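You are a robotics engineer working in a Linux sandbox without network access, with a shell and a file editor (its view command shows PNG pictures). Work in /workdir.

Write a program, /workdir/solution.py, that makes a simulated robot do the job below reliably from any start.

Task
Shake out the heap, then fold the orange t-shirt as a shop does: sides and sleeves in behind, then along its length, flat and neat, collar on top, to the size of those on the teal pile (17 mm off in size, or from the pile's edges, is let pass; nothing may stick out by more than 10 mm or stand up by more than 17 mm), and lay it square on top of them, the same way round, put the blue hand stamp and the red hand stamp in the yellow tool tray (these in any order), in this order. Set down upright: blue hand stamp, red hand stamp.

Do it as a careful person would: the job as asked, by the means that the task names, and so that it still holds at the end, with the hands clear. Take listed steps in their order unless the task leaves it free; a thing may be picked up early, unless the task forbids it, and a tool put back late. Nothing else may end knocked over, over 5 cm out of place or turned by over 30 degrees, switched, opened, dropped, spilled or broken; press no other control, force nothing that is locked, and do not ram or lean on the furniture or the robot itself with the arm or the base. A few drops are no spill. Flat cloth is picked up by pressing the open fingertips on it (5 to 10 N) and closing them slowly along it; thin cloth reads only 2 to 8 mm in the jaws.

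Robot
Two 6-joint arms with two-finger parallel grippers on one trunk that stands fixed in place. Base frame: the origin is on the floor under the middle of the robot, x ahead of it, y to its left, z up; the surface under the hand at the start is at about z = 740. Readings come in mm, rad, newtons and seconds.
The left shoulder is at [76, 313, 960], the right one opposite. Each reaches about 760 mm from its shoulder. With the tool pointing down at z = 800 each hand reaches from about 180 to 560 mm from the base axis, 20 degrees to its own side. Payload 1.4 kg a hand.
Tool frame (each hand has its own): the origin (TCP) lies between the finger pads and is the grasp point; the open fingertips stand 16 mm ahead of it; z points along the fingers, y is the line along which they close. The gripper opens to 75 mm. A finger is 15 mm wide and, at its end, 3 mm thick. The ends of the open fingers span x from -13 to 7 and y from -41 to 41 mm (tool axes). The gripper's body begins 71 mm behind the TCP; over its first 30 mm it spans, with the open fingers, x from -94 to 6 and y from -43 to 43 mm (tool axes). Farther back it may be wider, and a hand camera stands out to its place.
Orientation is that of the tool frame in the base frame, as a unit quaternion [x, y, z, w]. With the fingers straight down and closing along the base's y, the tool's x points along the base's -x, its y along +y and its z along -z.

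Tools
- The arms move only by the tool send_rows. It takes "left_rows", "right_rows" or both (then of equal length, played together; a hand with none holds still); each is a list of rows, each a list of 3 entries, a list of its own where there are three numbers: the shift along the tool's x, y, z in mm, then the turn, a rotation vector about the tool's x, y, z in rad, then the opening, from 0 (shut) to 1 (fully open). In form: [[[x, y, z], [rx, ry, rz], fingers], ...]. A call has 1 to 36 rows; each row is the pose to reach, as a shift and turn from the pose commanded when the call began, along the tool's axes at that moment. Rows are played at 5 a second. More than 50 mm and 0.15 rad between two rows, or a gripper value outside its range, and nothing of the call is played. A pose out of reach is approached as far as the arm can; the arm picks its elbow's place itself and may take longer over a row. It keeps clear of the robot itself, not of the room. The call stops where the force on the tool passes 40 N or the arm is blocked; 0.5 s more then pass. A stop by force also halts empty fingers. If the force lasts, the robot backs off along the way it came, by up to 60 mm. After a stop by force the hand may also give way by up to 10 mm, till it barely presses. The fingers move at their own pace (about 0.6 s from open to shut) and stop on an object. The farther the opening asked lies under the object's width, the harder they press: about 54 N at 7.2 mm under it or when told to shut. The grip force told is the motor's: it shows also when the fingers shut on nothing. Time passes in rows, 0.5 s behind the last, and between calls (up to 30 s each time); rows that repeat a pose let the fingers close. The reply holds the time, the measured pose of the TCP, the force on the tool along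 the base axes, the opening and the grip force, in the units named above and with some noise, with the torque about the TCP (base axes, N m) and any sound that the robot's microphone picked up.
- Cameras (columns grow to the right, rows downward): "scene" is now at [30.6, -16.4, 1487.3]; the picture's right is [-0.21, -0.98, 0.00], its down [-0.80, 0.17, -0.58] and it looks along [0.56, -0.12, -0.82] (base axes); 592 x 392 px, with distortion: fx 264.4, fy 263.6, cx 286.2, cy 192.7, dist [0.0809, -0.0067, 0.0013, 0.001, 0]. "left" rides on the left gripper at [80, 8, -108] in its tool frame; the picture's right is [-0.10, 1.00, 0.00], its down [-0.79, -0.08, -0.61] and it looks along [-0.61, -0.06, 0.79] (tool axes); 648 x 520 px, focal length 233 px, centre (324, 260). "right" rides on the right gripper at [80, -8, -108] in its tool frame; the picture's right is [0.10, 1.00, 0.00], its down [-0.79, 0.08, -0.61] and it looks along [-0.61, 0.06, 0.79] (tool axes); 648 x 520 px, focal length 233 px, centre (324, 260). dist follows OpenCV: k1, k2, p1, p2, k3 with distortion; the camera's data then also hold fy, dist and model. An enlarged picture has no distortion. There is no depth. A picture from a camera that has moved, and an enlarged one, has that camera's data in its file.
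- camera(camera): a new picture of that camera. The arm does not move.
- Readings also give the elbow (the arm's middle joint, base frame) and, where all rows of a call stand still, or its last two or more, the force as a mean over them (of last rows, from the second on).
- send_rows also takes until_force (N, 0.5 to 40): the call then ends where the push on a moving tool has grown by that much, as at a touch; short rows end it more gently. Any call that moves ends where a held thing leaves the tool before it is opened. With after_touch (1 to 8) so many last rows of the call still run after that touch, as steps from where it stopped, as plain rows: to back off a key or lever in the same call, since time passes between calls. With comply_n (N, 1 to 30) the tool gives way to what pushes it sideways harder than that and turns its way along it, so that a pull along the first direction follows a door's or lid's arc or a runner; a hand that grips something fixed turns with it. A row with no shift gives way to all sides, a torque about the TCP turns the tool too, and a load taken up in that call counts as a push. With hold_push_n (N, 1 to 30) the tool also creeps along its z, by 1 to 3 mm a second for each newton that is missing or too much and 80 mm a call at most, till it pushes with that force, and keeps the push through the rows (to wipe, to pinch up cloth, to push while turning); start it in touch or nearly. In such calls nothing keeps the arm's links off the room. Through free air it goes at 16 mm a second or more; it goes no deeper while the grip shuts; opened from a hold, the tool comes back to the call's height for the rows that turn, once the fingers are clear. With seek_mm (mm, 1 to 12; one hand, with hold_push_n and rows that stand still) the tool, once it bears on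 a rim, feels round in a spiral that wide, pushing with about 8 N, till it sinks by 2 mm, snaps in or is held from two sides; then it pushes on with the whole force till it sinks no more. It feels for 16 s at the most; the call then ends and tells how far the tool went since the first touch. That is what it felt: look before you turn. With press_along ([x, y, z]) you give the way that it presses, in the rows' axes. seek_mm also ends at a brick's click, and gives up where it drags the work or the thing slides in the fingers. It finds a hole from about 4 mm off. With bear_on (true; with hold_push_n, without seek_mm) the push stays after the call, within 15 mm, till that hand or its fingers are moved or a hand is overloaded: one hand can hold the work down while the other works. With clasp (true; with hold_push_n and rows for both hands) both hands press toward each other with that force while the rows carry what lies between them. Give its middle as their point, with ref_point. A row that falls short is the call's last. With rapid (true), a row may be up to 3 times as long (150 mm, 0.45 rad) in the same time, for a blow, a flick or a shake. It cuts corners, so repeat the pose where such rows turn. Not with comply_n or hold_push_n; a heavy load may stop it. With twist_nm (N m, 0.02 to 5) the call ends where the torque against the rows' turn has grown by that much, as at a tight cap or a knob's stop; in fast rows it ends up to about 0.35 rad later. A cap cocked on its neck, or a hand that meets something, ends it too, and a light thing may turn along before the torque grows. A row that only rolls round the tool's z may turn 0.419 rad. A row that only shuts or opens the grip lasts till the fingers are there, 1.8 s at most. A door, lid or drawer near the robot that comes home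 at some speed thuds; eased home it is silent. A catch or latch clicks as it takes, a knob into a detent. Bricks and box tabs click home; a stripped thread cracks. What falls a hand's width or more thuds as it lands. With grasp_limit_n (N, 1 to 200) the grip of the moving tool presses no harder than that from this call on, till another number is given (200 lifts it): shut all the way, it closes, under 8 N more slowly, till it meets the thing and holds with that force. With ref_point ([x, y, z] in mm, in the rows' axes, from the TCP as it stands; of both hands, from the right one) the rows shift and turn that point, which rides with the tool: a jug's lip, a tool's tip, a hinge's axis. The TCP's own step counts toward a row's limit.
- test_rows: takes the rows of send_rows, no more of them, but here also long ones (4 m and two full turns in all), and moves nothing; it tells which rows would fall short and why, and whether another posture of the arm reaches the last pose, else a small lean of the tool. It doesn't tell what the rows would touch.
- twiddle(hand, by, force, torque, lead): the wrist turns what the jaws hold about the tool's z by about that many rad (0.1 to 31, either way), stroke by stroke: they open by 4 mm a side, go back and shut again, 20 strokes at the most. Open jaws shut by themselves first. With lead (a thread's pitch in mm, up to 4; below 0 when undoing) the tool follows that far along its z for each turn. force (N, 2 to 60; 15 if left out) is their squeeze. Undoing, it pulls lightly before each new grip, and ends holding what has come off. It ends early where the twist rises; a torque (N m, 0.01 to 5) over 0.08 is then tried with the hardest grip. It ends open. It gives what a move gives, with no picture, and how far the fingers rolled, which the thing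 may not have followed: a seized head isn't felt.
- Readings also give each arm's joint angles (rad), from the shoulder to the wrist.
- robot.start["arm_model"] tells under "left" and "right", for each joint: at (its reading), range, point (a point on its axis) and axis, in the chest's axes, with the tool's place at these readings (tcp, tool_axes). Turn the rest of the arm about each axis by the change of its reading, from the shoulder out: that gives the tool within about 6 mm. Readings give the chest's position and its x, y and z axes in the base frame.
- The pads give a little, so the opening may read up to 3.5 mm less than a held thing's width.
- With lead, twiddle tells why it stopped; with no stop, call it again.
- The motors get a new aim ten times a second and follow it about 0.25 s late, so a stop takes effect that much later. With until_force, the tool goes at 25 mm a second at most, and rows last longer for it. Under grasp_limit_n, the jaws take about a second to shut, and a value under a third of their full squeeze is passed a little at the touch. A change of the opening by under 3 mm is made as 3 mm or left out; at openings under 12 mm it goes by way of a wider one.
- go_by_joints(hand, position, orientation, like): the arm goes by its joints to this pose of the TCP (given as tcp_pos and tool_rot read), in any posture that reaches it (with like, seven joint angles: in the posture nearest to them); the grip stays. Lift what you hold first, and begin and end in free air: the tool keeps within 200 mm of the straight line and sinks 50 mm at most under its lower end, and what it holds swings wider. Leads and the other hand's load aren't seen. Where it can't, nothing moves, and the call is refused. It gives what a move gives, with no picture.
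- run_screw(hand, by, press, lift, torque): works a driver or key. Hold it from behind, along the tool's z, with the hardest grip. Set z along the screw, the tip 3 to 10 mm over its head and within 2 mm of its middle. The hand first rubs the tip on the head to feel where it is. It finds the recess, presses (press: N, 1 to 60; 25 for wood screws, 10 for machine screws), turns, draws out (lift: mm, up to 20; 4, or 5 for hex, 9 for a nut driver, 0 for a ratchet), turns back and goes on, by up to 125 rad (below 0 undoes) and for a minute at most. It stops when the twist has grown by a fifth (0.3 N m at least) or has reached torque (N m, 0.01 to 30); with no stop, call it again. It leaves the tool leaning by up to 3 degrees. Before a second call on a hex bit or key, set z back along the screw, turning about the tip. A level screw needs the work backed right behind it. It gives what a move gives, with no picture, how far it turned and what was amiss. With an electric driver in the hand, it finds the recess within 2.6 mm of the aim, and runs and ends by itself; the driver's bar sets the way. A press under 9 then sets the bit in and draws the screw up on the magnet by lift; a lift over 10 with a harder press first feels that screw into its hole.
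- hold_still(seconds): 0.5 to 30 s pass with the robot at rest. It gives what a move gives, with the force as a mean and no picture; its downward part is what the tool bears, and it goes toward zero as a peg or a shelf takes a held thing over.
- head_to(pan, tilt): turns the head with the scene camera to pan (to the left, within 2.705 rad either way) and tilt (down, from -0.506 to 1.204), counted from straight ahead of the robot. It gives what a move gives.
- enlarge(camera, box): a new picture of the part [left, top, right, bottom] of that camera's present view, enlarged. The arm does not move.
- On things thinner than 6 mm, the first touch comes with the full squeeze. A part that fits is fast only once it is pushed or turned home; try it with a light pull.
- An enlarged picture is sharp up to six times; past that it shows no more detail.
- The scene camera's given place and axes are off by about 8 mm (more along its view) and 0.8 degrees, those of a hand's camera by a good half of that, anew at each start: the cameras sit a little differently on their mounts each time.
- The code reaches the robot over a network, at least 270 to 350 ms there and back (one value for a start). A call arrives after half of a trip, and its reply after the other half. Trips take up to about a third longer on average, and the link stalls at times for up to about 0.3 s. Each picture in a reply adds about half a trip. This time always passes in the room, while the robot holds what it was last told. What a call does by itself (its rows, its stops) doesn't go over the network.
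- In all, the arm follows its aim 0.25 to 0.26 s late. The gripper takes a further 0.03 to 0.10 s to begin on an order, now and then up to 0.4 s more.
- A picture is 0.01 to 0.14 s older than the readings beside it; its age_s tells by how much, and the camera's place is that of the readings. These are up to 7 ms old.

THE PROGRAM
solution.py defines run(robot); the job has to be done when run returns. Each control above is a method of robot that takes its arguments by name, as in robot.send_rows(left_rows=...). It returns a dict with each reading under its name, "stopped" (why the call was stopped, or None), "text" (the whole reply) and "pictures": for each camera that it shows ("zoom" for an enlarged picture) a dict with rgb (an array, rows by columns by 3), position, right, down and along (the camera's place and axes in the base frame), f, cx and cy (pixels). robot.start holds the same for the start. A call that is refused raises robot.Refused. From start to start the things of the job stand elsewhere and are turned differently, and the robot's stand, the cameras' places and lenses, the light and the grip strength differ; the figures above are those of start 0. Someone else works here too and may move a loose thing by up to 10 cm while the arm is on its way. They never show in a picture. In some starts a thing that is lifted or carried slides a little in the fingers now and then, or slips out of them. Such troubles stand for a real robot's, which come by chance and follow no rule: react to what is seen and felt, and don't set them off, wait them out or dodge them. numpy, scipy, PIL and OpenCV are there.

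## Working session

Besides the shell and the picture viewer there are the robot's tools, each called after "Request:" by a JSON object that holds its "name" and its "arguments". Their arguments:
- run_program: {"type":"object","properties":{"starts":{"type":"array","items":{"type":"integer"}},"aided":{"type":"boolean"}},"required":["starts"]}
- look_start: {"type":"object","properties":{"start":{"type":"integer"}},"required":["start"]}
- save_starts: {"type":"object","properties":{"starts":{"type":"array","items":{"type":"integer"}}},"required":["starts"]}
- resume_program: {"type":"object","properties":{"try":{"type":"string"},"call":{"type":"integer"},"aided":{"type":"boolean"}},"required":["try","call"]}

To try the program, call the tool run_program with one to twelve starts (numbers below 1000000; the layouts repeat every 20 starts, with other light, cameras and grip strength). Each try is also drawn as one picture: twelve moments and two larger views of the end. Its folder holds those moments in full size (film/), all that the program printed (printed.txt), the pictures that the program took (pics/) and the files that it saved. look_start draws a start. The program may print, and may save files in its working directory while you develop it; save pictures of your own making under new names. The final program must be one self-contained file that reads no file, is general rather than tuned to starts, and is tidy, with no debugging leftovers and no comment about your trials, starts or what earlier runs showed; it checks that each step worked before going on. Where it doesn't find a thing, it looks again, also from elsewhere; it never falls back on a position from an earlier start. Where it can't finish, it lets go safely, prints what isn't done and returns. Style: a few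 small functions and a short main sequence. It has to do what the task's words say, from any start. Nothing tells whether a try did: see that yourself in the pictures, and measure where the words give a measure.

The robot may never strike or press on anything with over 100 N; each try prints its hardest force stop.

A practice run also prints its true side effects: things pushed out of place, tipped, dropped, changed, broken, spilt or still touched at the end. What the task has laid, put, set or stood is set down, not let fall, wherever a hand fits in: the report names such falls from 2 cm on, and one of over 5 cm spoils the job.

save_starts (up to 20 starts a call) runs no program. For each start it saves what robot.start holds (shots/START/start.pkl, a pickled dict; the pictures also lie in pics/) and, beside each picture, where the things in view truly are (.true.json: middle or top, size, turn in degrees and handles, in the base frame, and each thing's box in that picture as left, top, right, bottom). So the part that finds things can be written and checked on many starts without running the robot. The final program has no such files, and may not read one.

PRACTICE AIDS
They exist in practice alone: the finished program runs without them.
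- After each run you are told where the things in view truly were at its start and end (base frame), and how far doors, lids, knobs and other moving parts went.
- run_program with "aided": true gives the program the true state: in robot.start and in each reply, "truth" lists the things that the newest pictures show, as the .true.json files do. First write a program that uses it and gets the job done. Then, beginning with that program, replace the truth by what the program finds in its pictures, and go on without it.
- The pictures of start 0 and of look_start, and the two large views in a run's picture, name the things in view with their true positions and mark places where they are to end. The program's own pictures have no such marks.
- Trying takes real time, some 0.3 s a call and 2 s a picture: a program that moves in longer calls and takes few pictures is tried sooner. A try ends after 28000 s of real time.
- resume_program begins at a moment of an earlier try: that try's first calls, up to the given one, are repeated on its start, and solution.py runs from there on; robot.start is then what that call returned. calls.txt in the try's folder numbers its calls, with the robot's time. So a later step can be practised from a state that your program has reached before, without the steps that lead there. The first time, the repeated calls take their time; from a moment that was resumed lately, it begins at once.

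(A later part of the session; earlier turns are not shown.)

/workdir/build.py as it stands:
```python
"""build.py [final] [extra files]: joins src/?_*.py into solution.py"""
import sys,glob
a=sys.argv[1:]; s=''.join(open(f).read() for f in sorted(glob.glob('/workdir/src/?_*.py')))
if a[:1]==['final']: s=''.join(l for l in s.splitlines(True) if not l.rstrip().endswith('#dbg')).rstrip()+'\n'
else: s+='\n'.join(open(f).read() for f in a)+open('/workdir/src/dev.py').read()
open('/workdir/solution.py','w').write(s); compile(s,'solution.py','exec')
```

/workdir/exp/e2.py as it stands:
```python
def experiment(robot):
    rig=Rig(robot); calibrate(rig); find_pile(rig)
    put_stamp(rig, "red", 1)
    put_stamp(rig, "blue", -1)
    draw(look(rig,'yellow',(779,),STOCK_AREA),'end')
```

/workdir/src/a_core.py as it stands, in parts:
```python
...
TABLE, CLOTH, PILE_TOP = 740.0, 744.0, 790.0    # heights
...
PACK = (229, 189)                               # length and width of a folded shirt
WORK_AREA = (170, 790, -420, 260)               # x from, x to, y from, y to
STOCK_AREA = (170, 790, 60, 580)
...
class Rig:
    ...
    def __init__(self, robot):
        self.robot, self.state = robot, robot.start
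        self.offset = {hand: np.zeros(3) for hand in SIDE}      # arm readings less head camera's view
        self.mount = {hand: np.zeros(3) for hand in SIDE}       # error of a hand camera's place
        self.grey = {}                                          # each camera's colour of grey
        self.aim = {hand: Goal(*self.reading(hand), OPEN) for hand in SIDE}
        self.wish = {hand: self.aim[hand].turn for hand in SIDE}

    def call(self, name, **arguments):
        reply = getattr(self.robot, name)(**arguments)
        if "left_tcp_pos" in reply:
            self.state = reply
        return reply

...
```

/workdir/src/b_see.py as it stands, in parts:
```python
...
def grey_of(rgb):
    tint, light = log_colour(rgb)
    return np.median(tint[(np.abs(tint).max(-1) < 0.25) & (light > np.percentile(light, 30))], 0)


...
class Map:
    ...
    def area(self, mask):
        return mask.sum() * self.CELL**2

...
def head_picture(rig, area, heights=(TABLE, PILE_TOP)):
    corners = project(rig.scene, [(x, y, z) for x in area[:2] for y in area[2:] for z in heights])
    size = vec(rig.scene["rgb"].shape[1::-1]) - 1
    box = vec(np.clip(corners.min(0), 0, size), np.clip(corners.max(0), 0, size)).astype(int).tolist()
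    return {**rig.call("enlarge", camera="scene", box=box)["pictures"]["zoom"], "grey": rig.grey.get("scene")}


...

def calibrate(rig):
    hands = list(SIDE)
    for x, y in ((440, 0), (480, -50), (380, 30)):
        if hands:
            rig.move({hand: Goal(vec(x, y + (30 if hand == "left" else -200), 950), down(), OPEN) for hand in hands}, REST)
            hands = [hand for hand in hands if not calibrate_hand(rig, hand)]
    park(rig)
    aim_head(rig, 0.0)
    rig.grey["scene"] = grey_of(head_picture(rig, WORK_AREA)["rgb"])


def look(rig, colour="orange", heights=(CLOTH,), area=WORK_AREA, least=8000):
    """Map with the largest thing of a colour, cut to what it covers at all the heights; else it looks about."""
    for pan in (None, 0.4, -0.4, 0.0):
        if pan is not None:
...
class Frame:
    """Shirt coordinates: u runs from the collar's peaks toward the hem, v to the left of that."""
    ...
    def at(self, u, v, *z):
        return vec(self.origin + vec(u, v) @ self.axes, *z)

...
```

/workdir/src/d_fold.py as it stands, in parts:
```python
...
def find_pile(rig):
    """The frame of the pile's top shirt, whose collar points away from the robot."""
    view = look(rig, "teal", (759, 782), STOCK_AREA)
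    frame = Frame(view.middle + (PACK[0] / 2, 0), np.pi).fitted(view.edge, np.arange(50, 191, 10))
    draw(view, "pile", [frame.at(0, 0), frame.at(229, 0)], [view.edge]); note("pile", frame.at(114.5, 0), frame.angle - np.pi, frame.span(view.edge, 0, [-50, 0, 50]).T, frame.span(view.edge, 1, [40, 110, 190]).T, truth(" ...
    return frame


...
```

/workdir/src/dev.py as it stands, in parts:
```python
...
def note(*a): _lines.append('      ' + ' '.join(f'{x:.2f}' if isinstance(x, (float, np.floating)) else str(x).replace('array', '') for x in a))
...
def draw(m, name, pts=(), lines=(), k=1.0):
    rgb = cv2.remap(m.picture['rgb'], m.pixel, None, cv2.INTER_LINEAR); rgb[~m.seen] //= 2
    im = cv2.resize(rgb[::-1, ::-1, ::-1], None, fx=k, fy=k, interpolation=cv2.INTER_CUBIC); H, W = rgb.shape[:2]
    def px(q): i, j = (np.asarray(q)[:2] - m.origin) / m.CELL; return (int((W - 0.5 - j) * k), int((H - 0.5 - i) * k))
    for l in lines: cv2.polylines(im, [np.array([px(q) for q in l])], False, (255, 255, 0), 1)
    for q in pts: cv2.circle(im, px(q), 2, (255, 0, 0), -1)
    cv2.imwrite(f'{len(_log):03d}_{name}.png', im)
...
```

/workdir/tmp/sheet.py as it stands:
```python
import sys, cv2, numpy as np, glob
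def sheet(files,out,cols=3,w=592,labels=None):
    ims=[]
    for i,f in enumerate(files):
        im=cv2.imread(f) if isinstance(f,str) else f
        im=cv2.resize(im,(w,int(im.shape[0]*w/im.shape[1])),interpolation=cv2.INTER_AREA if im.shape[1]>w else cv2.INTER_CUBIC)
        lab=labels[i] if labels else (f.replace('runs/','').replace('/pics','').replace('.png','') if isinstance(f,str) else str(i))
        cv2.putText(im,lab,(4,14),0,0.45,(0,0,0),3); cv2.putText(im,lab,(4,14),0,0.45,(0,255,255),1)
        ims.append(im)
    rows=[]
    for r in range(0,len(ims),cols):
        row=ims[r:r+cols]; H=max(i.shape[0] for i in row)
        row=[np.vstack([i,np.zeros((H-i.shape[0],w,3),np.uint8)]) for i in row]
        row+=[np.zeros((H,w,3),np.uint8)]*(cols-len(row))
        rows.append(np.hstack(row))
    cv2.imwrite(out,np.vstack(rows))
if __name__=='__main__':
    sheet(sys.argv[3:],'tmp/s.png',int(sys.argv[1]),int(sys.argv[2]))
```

```bash
cd /workdir; python3 - <<'E'
s=open('src/b_see.py').read()
s=s.replace('''    return {**rig.call("enlarge", camera="scene", box=box)["pictures"]["zoom"], "grey": rig.grey.get("scene")}
''','''    picture = rig.call("enlarge", camera="scene", box=box)["pictures"]["zoom"]
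    return {**picture, "grey": rig.grey.get("scene"), "position": picture["position"] + rig.nearer * rig.scene["along"]}
''')
s=s.replace('''    rig.grey["scene"] = grey_of(head_picture(rig, WORK_AREA)["rgb"])
''','''    rig.grey["scene"] = grey_of(head_picture(rig, WORK_AREA)["rgb"])
    pile = look(rig, "teal", PILE_LAYERS, STOCK_AREA)
    scale = np.sqrt(pile.area(pile.shape) / PILE_AREA)
    rig.nearer = np.clip((1 - 1 / scale) * (PILE_TOP - rig.scene["position"][2]) / rig.scene["along"][2], -60, 60)
    note("scale", f"{scale:.3f}", rig.nearer)  #dbg
''')
s=s.replace('''def calibrate(rig):
''','''def calibrate(rig):
    """Sets the hand cameras right over bare table, and the head camera's distance by the pile's known size."""
''')
open('src/b_see.py','w').write(s)
s=open('src/a_core.py').read()
s=s.replace('''        self.grey = {} ''','''        self.nearer = 0.0                                       # error of the head camera's place along its view
        self.grey = {} ''')
s=s.replace('WORK_AREA = (170','PILE_LAYERS, PILE_AREA = (759, 782), 36100      # heights of the pile\'s two shirts, area that both cover\nWORK_AREA = (170',1)
open('src/a_core.py','w').write(s)
s=open('src/d_fold.py').read()
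s=s.replace('''"teal", (759, 782), STOCK_AREA)''','''"teal", PILE_LAYERS, STOCK_AREA)''')
s=s.replace('''np.arange(50, 191, 10))
    draw(view, "pile"''','''np.arange(50, 191, 10))
    frame = Frame(frame.at(-7, 3), frame.angle + 0.015)        # the lower shirt shows at two of the top one's edges
    draw(view, "pile"''')
open('src/d_fold.py','w').write(s)
E
python3 build.py exp/e2.py
```

```text
(no output)
```

Request:
{"name": "run_program", "arguments": {"starts": [1,4,9,15,22,27], "aided": true}}

```text
start 1: the program ran to its end; ended at 26 s after 21 calls; force stops 0; side effects: te sun is still touched; picture: runs/038_start1/film.png
truly, at the start (base frame, mm): orange t-shirt middle [316.0, -252.0, 772.0], its own corners (two of the hem, then the upper outer ends) [[320.0, -331.0, 741.0], [311.0, -259.0, 741.0], [414.0, -203.0, 741.0], [239.0, -307.0, 741.0]], the middle of its top edge [338.0, -168.0, 745.0], 20% lying open; blue hand stamp middle [525.0, 250.0, 771.0], turned -90.0 degrees; tray top [575.0, 363.0, 753.0], turned -90.0 degrees; red hand stamp middle [615.0, 250.0, 771.0], turned -90.0 degrees; folded teal t-shirt middle [318.0, 314.0, 780.0], turned -88.0 degrees; folded teal t-shirt middle [311.0, 320.0, 759.0], turned -91.0 degrees; shirt pile ware board middle [315.0, 317.0, 744.0], turned -89.0 degrees; yellow tool tray middle [575.0, 363.0, 764.0], turned -90.0 degrees; class ware board middle [575.0, 330.0, 744.0], turned -90.0 degrees
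truly, at the end (base frame, mm): orange t-shirt middle [316.0, -252.0, 772.0], its own corners (two of the hem, then the upper outer ends) [[320.0, -331.0, 741.0], [311.0, -259.0, 741.0], [414.0, -203.0, 741.0], [239.0, -307.0, 741.0]], the middle of its top edge [338.0, -168.0, 745.0], 20% lying open; blue hand stamp middle [525.0, 250.0, 771.0], turned -90.0 degrees; tray top [575.0, 363.0, 753.0], turned -90.0 degrees; red hand stamp middle [645.0, 258.0, 772.0], turned -87.0 degrees; class ware board middle [575.0, 330.0, 744.0], turned -90.0 degrees; yellow tool tray middle [575.0, 363.0, 764.0], turned -90.0 degrees; folded teal t-shirt middle [318.0, 314.0, 780.0], turned -88.0 degrees; shirt pile ware board middle [315.0, 317.0, 744.0], turned -89.0 degrees; folded teal t-shirt middle [311.0, 320.0, 759.0], turned -91.0 degrees

start 4: the program ran to its end; ended at 69 s after 52 calls; force stops 0; side effects: none; picture: runs/038_start4/film.png
truly, at the start (base frame, mm): orange t-shirt middle [316.0, -252.0, 772.0], its own corners (two of the hem, then the upper outer ends) [[320.0, -331.0, 741.0], [311.0, -259.0, 741.0], [414.0, -203.0, 741.0], [239.0, -307.0, 741.0]], the middle of its top edge [338.0, -168.0, 745.0], 20% lying open; blue hand stamp middle [533.0, 258.0, 771.0], turned -105.0 degrees; tray top [610.0, 355.0, 753.0], turned -105.0 degrees; red hand stamp middle [620.0, 235.0, 771.0], turned -105.0 degrees; folded teal t-shirt middle [316.0, 239.0, 780.0], turned -86.0 degrees; folded teal t-shirt middle [310.0, 244.0, 759.0], turned -89.0 degrees; shirt pile ware board middle [313.0, 242.0, 744.0], turned -87.0 degrees
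truly, at the end (base frame, mm): orange t-shirt middle [316.0, -252.0, 772.0], its own corners (two of the hem, then the upper outer ends) [[320.0, -331.0, 741.0], [311.0, -259.0, 741.0], [414.0, -203.0, 741.0], [239.0, -307.0, 741.0]], the middle of its top edge [338.0, -168.0, 745.0], 20% lying open; blue hand stamp middle [563.0, 365.0, 775.0], turned -92.0 degrees; tray top [610.0, 355.0, 753.0], turned -105.0 degrees; red hand stamp middle [612.0, 354.0, 775.0], turned -93.0 degrees; folded teal t-shirt middle [316.0, 239.0, 780.0], turned -86.0 degrees; folded teal t-shirt middle [310.0, 244.0, 759.0], turned -89.0 degrees; shirt pile ware board middle [313.0, 242.0, 744.0], turned -87.0 degrees

start 9: the program ran to its end; ended at 22 s after 20 calls; force stops 0; side effects: none; picture: runs/038_start9/film.png
truly, at the start (base frame, mm): orange t-shirt middle [334.0, -258.0, 772.0], its own corners (two of the hem, then the upper outer ends) [[330.0, -179.0, 741.0], [338.0, -251.0, 741.0], [236.0, -307.0, 741.0], [411.0, -203.0, 741.0]], the middle of its top edge [312.0, -342.0, 745.0], 21% lying open; blue hand stamp middle [523.0, 226.0, 771.0], turned -86.0 degrees; tray top [564.0, 343.0, 753.0], turned -86.0 degrees; red hand stamp middle [612.0, 233.0, 771.0], turned -86.0 degrees; folded teal t-shirt middle [313.0, 332.0, 780.0], turned -86.0 degrees; folded teal t-shirt middle [307.0, 337.0, 759.0], turned -89.0 degrees; shirt pile ware board middle [310.0, 335.0, 744.0], turned -87.0 degrees; class ware board middle [566.0, 310.0, 744.0], turned -86.0 degrees; yellow tool tray middle [564.0, 343.0, 764.0], turned -86.0 degrees
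truly, at the end (base frame, mm): orange t-shirt middle [334.0, -258.0, 772.0], its own corners (two of the hem, then the upper outer ends) [[330.0, -179.0, 741.0], [338.0, -251.0, 741.0], [236.0, -307.0, 741.0], [411.0, -203.0, 741.0]], the middle of its top edge [312.0, -342.0, 745.0], 21% lying open; blue hand stamp middle [523.0, 226.0, 771.0], turned -86.0 degrees; tray top [564.0, 343.0, 753.0], turned -86.0 degrees; red hand stamp middle [595.0, 235.0, 771.0], turned -147.0 degrees; class ware board middle [566.0, 310.0, 744.0], turned -86.0 degrees; yellow tool tray middle [564.0, 343.0, 764.0], turned -86.0 degrees; folded teal t-shirt middle [313.0, 332.0, 780.0], turned -86.0 degrees; shirt pile ware board middle [310.0, 335.0, 744.0], turned -87.0 degrees; folded teal t-shirt middle [307.0, 337.0, 759.0], turned -89.0 degrees

start 15: the program ran to its end; ended at 47 s after 34 calls; force stops 0; side effects: none; picture: runs/038_start15/film.png
truly, at the start (base frame, mm): orange t-shirt middle [334.0, -258.0, 772.0], its own corners (two of the hem, then the upper outer ends) [[330.0, -179.0, 741.0], [339.0, -251.0, 741.0], [236.0, -307.0, 741.0], [411.0, -203.0, 741.0]], the middle of its top edge [312.0, -342.0, 745.0], 21% lying open; blue hand stamp middle [531.0, 266.0, 771.0], turned -112.0 degrees; tray top [621.0, 352.0, 753.0], turned -112.0 degrees; red hand stamp middle [614.0, 232.0, 771.0], turned -112.0 degrees; folded teal t-shirt middle [328.0, 289.0, 780.0], turned -88.0 degrees; folded teal t-shirt middle [322.0, 295.0, 759.0], turned -91.0 degrees; shirt pile ware board middle [325.0, 292.0, 744.0], turned -89.0 degrees
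truly, at the end (base frame, mm): orange t-shirt middle [334.0, -258.0, 772.0], its own corners (two of the hem, then the upper outer ends) [[330.0, -179.0, 741.0], [339.0, -251.0, 741.0], [236.0, -307.0, 741.0], [411.0, -203.0, 741.0]], the middle of its top edge [312.0, -342.0, 745.0], 21% lying open; blue hand stamp middle [531.0, 266.0, 771.0], turned -112.0 degrees; tray top [621.0, 352.0, 753.0], turned -112.0 degrees; red hand stamp middle [642.0, 339.0, 775.0], turned -98.0 degrees; folded teal t-shirt middle [328.0, 289.0, 780.0], turned -88.0 degrees; folded teal t-shirt middle [322.0, 295.0, 759.0], turned -91.0 degrees; shirt pile ware board middle [325.0, 292.0, 744.0], turned -89.0 degrees
solution.py:825: RuntimeWarning: invalid value encountered in arccos
  return np.arccos(-reachable("left", vec(spot, KNOB + 20), down(bearing(out)), 0.06).apply([0, 0, 1])[2])

start 22: the program ran to its end; ended at 66 s after 49 calls; force stops 0; side effects: none; picture: runs/038_start22/film.png
truly, at the start (base frame, mm): orange t-shirt middle [316.0, -252.0, 772.0], its own corners (two of the hem, then the upper outer ends) [[320.0, -331.0, 741.0], [311.0, -259.0, 741.0], [414.0, -203.0, 741.0], [239.0, -307.0, 741.0]], the middle of its top edge [338.0, -168.0, 745.0], 20% lying open; blue hand stamp middle [523.0, 226.0, 771.0], turned -94.0 degrees; tray top [580.0, 335.0, 753.0], turned -94.0 degrees; red hand stamp middle [613.0, 220.0, 771.0], turned -94.0 degrees; folded teal t-shirt middle [323.0, 344.0, 780.0], turned -95.0 degrees; folded teal t-shirt middle [317.0, 351.0, 759.0], turned -97.0 degrees; shirt pile ware board middle [320.0, 348.0, 744.0], turned -96.0 degrees; yellow tool tray middle [580.0, 335.0, 764.0], turned -94.0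 degrees
truly, at the end (base frame, mm): orange t-shirt middle [316.0, -252.0, 772.0], its own corners (two of the hem, then the upper outer ends) [[320.0, -331.0, 741.0], [311.0, -259.0, 741.0], [414.0, -203.0, 741.0], [239.0, -307.0, 741.0]], the middle of its top edge [338.0, -168.0, 745.0], 20% lying open; blue hand stamp middle [541.0, 336.0, 775.0], turned -80.0 degrees; tray top [580.0, 335.0, 753.0], turned -94.0 degrees; red hand stamp middle [587.0, 334.0, 775.0], turned -81.0 degrees; folded teal t-shirt middle [323.0, 344.0, 780.0], turned -95.0 degrees; folded teal t-shirt middle [317.0, 351.0, 759.0], turned -97.0 degrees; shirt pile ware board middle [320.0, 348.0, 744.0], turned -96.0 degrees; yellow tool tray middle [580.0, 335.0, 764.0], turned -94.0 degrees

start 27: the program ran to its end; ended at 69 s after 50 calls; force stops 0; side effects: none; picture: runs/038_start27/film.png
truly, at the start (base frame, mm): orange t-shirt middle [316.0, -252.0, 772.0], its own corners (two of the hem, then the upper outer ends) [[320.0, -331.0, 741.0], [311.0, -259.0, 741.0], [414.0, -203.0, 741.0], [239.0, -307.0, 741.0]], the middle of its top edge [338.0, -168.0, 745.0], 20% lying open; blue hand stamp middle [531.0, 243.0, 771.0], turned -94.0 degrees; tray top [589.0, 352.0, 753.0], turned -94.0 degrees; red hand stamp middle [621.0, 237.0, 771.0], turned -94.0 degrees; folded teal t-shirt middle [321.0, 343.0, 780.0], turned -88.0 degrees; folded teal t-shirt middle [315.0, 348.0, 759.0], turned -91.0 degrees; shirt pile ware board middle [318.0, 346.0, 744.0], turned -89.0 degrees; class ware board middle [586.0, 320.0, 744.0], turned -94.0 degrees; yellow tool tray middle [589.0, 352.0, 764.0], turned -94.0 degrees
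truly, at the end (base frame, mm): orange t-shirt middle [316.0, -252.0, 772.0], its own corners (two of the hem, then the upper outer ends) [[320.0, -331.0, 741.0], [311.0, -259.0, 741.0], [414.0, -203.0, 741.0], [239.0, -307.0, 741.0]], the middle of its top edge [338.0, -168.0, 745.0], 20% lying open; blue hand stamp middle [547.0, 355.0, 775.0], turned -81.0 degrees; tray top [589.0, 352.0, 753.0], turned -94.0 degrees; red hand stamp middle [602.0, 354.0, 775.0], turned -76.0 degrees; folded teal t-shirt middle [321.0, 343.0, 780.0], turned -88.0 degrees; folded teal t-shirt middle [315.0, 348.0, 759.0], turned -91.0 degrees; shirt pile ware board middle [318.0, 346.0, 744.0], turned -89.0 degrees; yellow tool tray middle [589.0, 352.0, 764.0], turned -94.0 degrees
```

```bash
cd /workdir; cut -c1-200 runs/038_start1/log.txt | tail -75; grep -hE "tips|scale|stamp|stood|register|Error|Mishap" runs/038_start{4,9,15,22,27}/log.txt | cut -c1-150; python3 tmp/sheet.py 7 270 $(for r in $(ls -d runs/038_*|sort -V); do ls $r/pics/*left.png | tail -6;  ls $r/*end.png; done)
```

```text
[1|1] send_rows real 2s t=3.4 
        l goal [440.  30. 950.] z [ 0.1 -0.1 -1. ] err [-1.1  2.8  2.8] F [-3.6  1.8 -1.1] gap 74.9
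        r goal [ 440. -200.  950.] z [ 0.  0. -1.] err [ 1.6 -0.7  1.9] F [-2.5 -0.7 -1.3] gap 74.9
      tips left [-8.6 -0.3  7.4] [-0. -0.  0.  0.]
      tips right [  4.4  -3.1 -11.5] [-0.   0.1  0.  -0.1]
[4|2] send_rows real 2s t=7.9 
        l goal [250. 520. 965.] z [ 0.2  0.2 -1. ] err [-4.7 -2.6 -1.3] F [-1.9 -1.  -2.2] gap 74.9
        r goal [ 305. -400.  965.] z [ 0.3 -0.1 -1. ] err [0.1 0.5 0.5] F [ 1.2 -0.8  0.2] gap 74.9
[5|3] head_to real 1s t=9.3 
      scale 1.058 43.37
      pile [323.5 308.8] 0.02 [[  7.7  20.5   6.2]
 [225.3 230.6 229.8]] [[-93.6 -90.2 -85.4]
 [ 87.9  80.9  78.2]] {'name': 'folded teal t-shirt', 'centre': [318.0, 314.0, 780.0], 'size': [189.0, 229.0, 21.0], 'yaw': -88.0, 'tilt': 0, 'foot_top_z': [770.0, 790.0]}
      tray [582.6 356.4] [-1.  0.] {'name': 'tray', 'top': [575.0, 363.0, 753.0], 'size': [124.0, 164.0], 'yaw': -90.0} lean 0.38
[12|4] send_rows real 2s t=15.8 
        l goal [621. 242. 900.] z [ 0.4 -0.  -0.9] err [-3.8  5.5  2.3] F [-1.6  0.6 -0.1] gap 44.1
[13|5] send_rows real 1s t=17.3 
        l goal [626. 242. 813.] z [ 0.4 -0.  -0.9] err [-3.7  3.3 -0.5] F [-1.3 -0.2  0.2] gap 44.1
      stamp red [620.6 242.3] [24.1 13.4] 751.50 [644.0, 258.0, 771.0]
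[15|6] send_rows real 1s t=19.1 
        l goal [651. 255. 813.] z [ 0.5 -0.  -0.9] err [ 1.1 -1.3  6.6] F [4.  0.2 1.7] gap 44.1
      stamp red [644.7 255.7] [0.2 3.3] 751.50 [644.0, 258.0, 771.0]
[17|7] send_rows real 1s t=21.4 
        l goal [650. 260. 765.] z [ 0.4 -0.  -0.9] err [ 3.3 -2.3 12. ] F [ 0.1 -0.5  1.2] gap 44.1
[18|8] send_rows real 1s t=22.6 
        l goal [648. 261. 760.] z [ 0.4 -0.  -0.9] err [ 1.6 -1.6  4.9] F [-6.8  0.8  0.8] gap 44.1
[19|9] send_rows real 1s t=23.9 
        l goal [649. 260. 766.] z [ 0.4 -0.  -0.9] err [-3.1 -0.7 -6.5] F [2.1 0.2 0. ] gap 44.1
[21|10] send_rows real 1s t=26.1 
        l goal [649. 260. 766.] z [ 0.4 -0.  -0.9] err [-2.6 -0.6 -6.8] F [ 0.4 -0.2 -0.1] gap 30.4
Traceback (most recent call last):
  File "solution.py", line 952, in run
    try: _run(_Logged(robot))
         ~~~~^^^^^^^^^^^^^^^^
  File "solution.py", line 907, in experiment
    put_stamp(rig, "red", 1)
    ~~~~~~~~~^^^^^^^^^^^^^^^
  File "solution.py", line 884, in put_stamp
    take_stamp(rig, colour, spot, lean)
    ~~~~~~~~~~^^^^^^^^^^^^^^^^^^^^^^^^^
  File "solution.py", line 850, in take_stamp
    raise Mishap(f"the hand did not close on the {colour} stamp")
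<run_path>.Mishap: the hand did not close on the red stamp

      tips left [ 0.4 -7.1  1.2] [ 0.   0.6 -0.  -0.6]
      tips right [ 2.7 -1.2 -0.9] [-0.   0.4  0.  -0.4]
      scale 0.994 -5.04
      stamp red [618.  213.9] [ 9.9 15.9] 796.50 [620.0, 235.0, 771.0]
      stamp red [627.8 229.8] [0.8 2.4] 778.50 [620.0, 235.0, 771.0]
      register left [-6.  25.5] differ 0.074 offset [0. 0. 0.] hand off spot [ 44.5 -33.9]
      register left [-21.   6.] differ 0.084 offset [0. 0. 0.] hand off spot [ 60.5 -14.6]
      register left [24.  -7.5] differ 0.170 offset [0. 0. 0.] hand off spot [ 7.3 -2.4]
      stood at [627.7 358.1 784.3] taken at 771.20
      stamp blue [531.5 237.7] [ 5.2 16.1] 560.25 [533.0, 258.0, 771.0]
      stamp blue [536.7 253.8] [0.7 2.8] 567.00 [533.0, 258.0, 771.0]
      register left [-3. 27.] differ 0.196 offset [0. 0. 0.] hand off spot [-20.2 -18.3]
      register left [ 0.  -1.5] differ 0.201 offset [0. 0. 0.] hand off spot [-23.5  11.7]
      stood at [572.5 368.2 775. ] taken at 770.18
      tips left [ 3.2 -1.1  2.3] [-0.  -0.1  0.   0.1]
      tips right [-2.7 -1.9  6.8] [-0.1  0.6  0.1 -0.6]
      scale 1.026 20.46
      stamp red [625.7 233.2] [ 5.6 -7.6] 735.75 [612.0, 233.0, 771.0]
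      stamp red [631.3 225.6] [ 2.6 -2.1] 888.75 [612.0, 233.0, 771.0]
    put_stamp(rig, "red", 1)
  File "solution.py", line 884, in put_stamp
    take_stamp(rig, colour, spot, lean)
  File "solution.py", line 850, in take_stamp
    raise Mishap(f"the hand did not close on the {colour} stamp")
<run_path>.Mishap: the hand did not close on the red stamp
      tips left [1.8 1.1 6.9] [ 0.   0.1 -0.  -0.1]
      tips right [-6.3  1.6 -2.2] [-0.1  1.2  0.1 -1.2]
      scale 0.996 -2.98
      stamp red [606.5 235. ] [11.3 -7. ] 688.50 [614.0, 232.0, 771.0]
      stamp red [617.8 228. ] [-0.  -0.2] 677.25 [614.0, 232.0, 771.0]
      register left [-19.5   7.5] differ 0.065 offset [0. 0. 0.] hand off spot [ 51.1 -22.4]
      register left [21.  -7.5] differ 0.129 offset [0. 0. 0.] hand off spot [10.1 -7.7]
      register left [-3. -3.] differ 0.054 offset [0. 0. 0.] hand off spot [41.2 -6.4]
      stood at [653.  340.8 772.6] taken at 768.95
    put_stamp(rig, "blue", -1)
  File "solution.py", line 884, in put_stamp
    take_stamp(rig, colour, spot, lean)
  File "solution.py", line 833, in take_stamp
    rig.move({"left": Goal(vec(spot, 900), stamp_turn(spot, lean), 44)})
  File "solution.py", line 820, in stamp_turn
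ValueError: Found zero norm quaternions in `quat`.
      tips left [-5.2  1.   0.4] [ 0.   0.4 -0.  -0.5]
      tips right [-11.8   0.4   5.7] [-0.   0.3  0.  -0.3]
      scale 0.973 -21.68
      stamp red [590.2 224.2] [21.4 -6.5] 659.25 [613.0, 220.0, 771.0]
      stamp red [611.6 217.8] [1.2 0.9] 675.00 [613.0, 220.0, 771.0]
      register left [-6.  0.] differ 0.106 offset [0. 0. 0.] hand off spot [42.5 -2.5]
      stood at [593.2 336.9 774.1] taken at 770.21
      stamp blue [500.4 229.7] [21.5 -5.6] 553.50 [523.0, 226.0, 771.0]
      stamp blue [521.9 224.1] [ 1. -0.] 490.50 [523.0, 226.0, 771.0]
      register left [13.5 -6. ] differ 0.173 offset [0. 0. 0.] hand off spot [-45.9   8.2]
      register left [ 0. -3.] differ 0.163 offset [0. 0. 0.] hand off spot [-31.2   9.9]
      stood at [538.5 333.9 773.5] taken at 769.72
      tips left [ 8.8  3.1 -2. ] [ 0.   0.2 -0.  -0.2]
      tips right [ 0.2 -0.  -3.2] [ 0.  -0.4 -0.   0.4]
      scale 0.994 -5.06
      stamp red [612.2 235.7] [38.6 16.7] 306.00 [645.0, 255.0, 771.0]
      stamp red [650.8 252.4] [-1.5  2.9] 596.25 [645.0, 255.0, 771.0]
      register left [-45.    7.5] differ 0.091 offset [0. 0. 0.] hand off spot [82.1 -9.7]
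      register left [43.5 -4.5] differ 0.171 offset [0. 0. 0.] hand off spot [-7.   1.5]
      register left [-21.   0.] differ 0.070 offset [0. 0. 0.] hand off spot [63.1  1.6]
      stood at [615.1 354.2 774.8] taken at 771.11
      stamp blue [522.7 242.5] [ 9.9 -1.9] 479.25 [531.0, 243.0, 771.0]
      stamp blue [532.6 240.6] [ 0.6 -0.4] 474.75 [531.0, 243.0, 771.0]
      register left [0.  1.5] differ 0.162 offset [0. 0. 0.] hand off spot [-27.3   4.2]
      stood at [550.8 355.1 772.7] taken at 769.11ls: cannot access 'runs/038_start1/*end.png': No such file or directory
ls: cannot access 'runs/038_start9/*end.png': No such file or directory
ls: cannot access 'runs/038_start15/*end.png': No such file or directory
```

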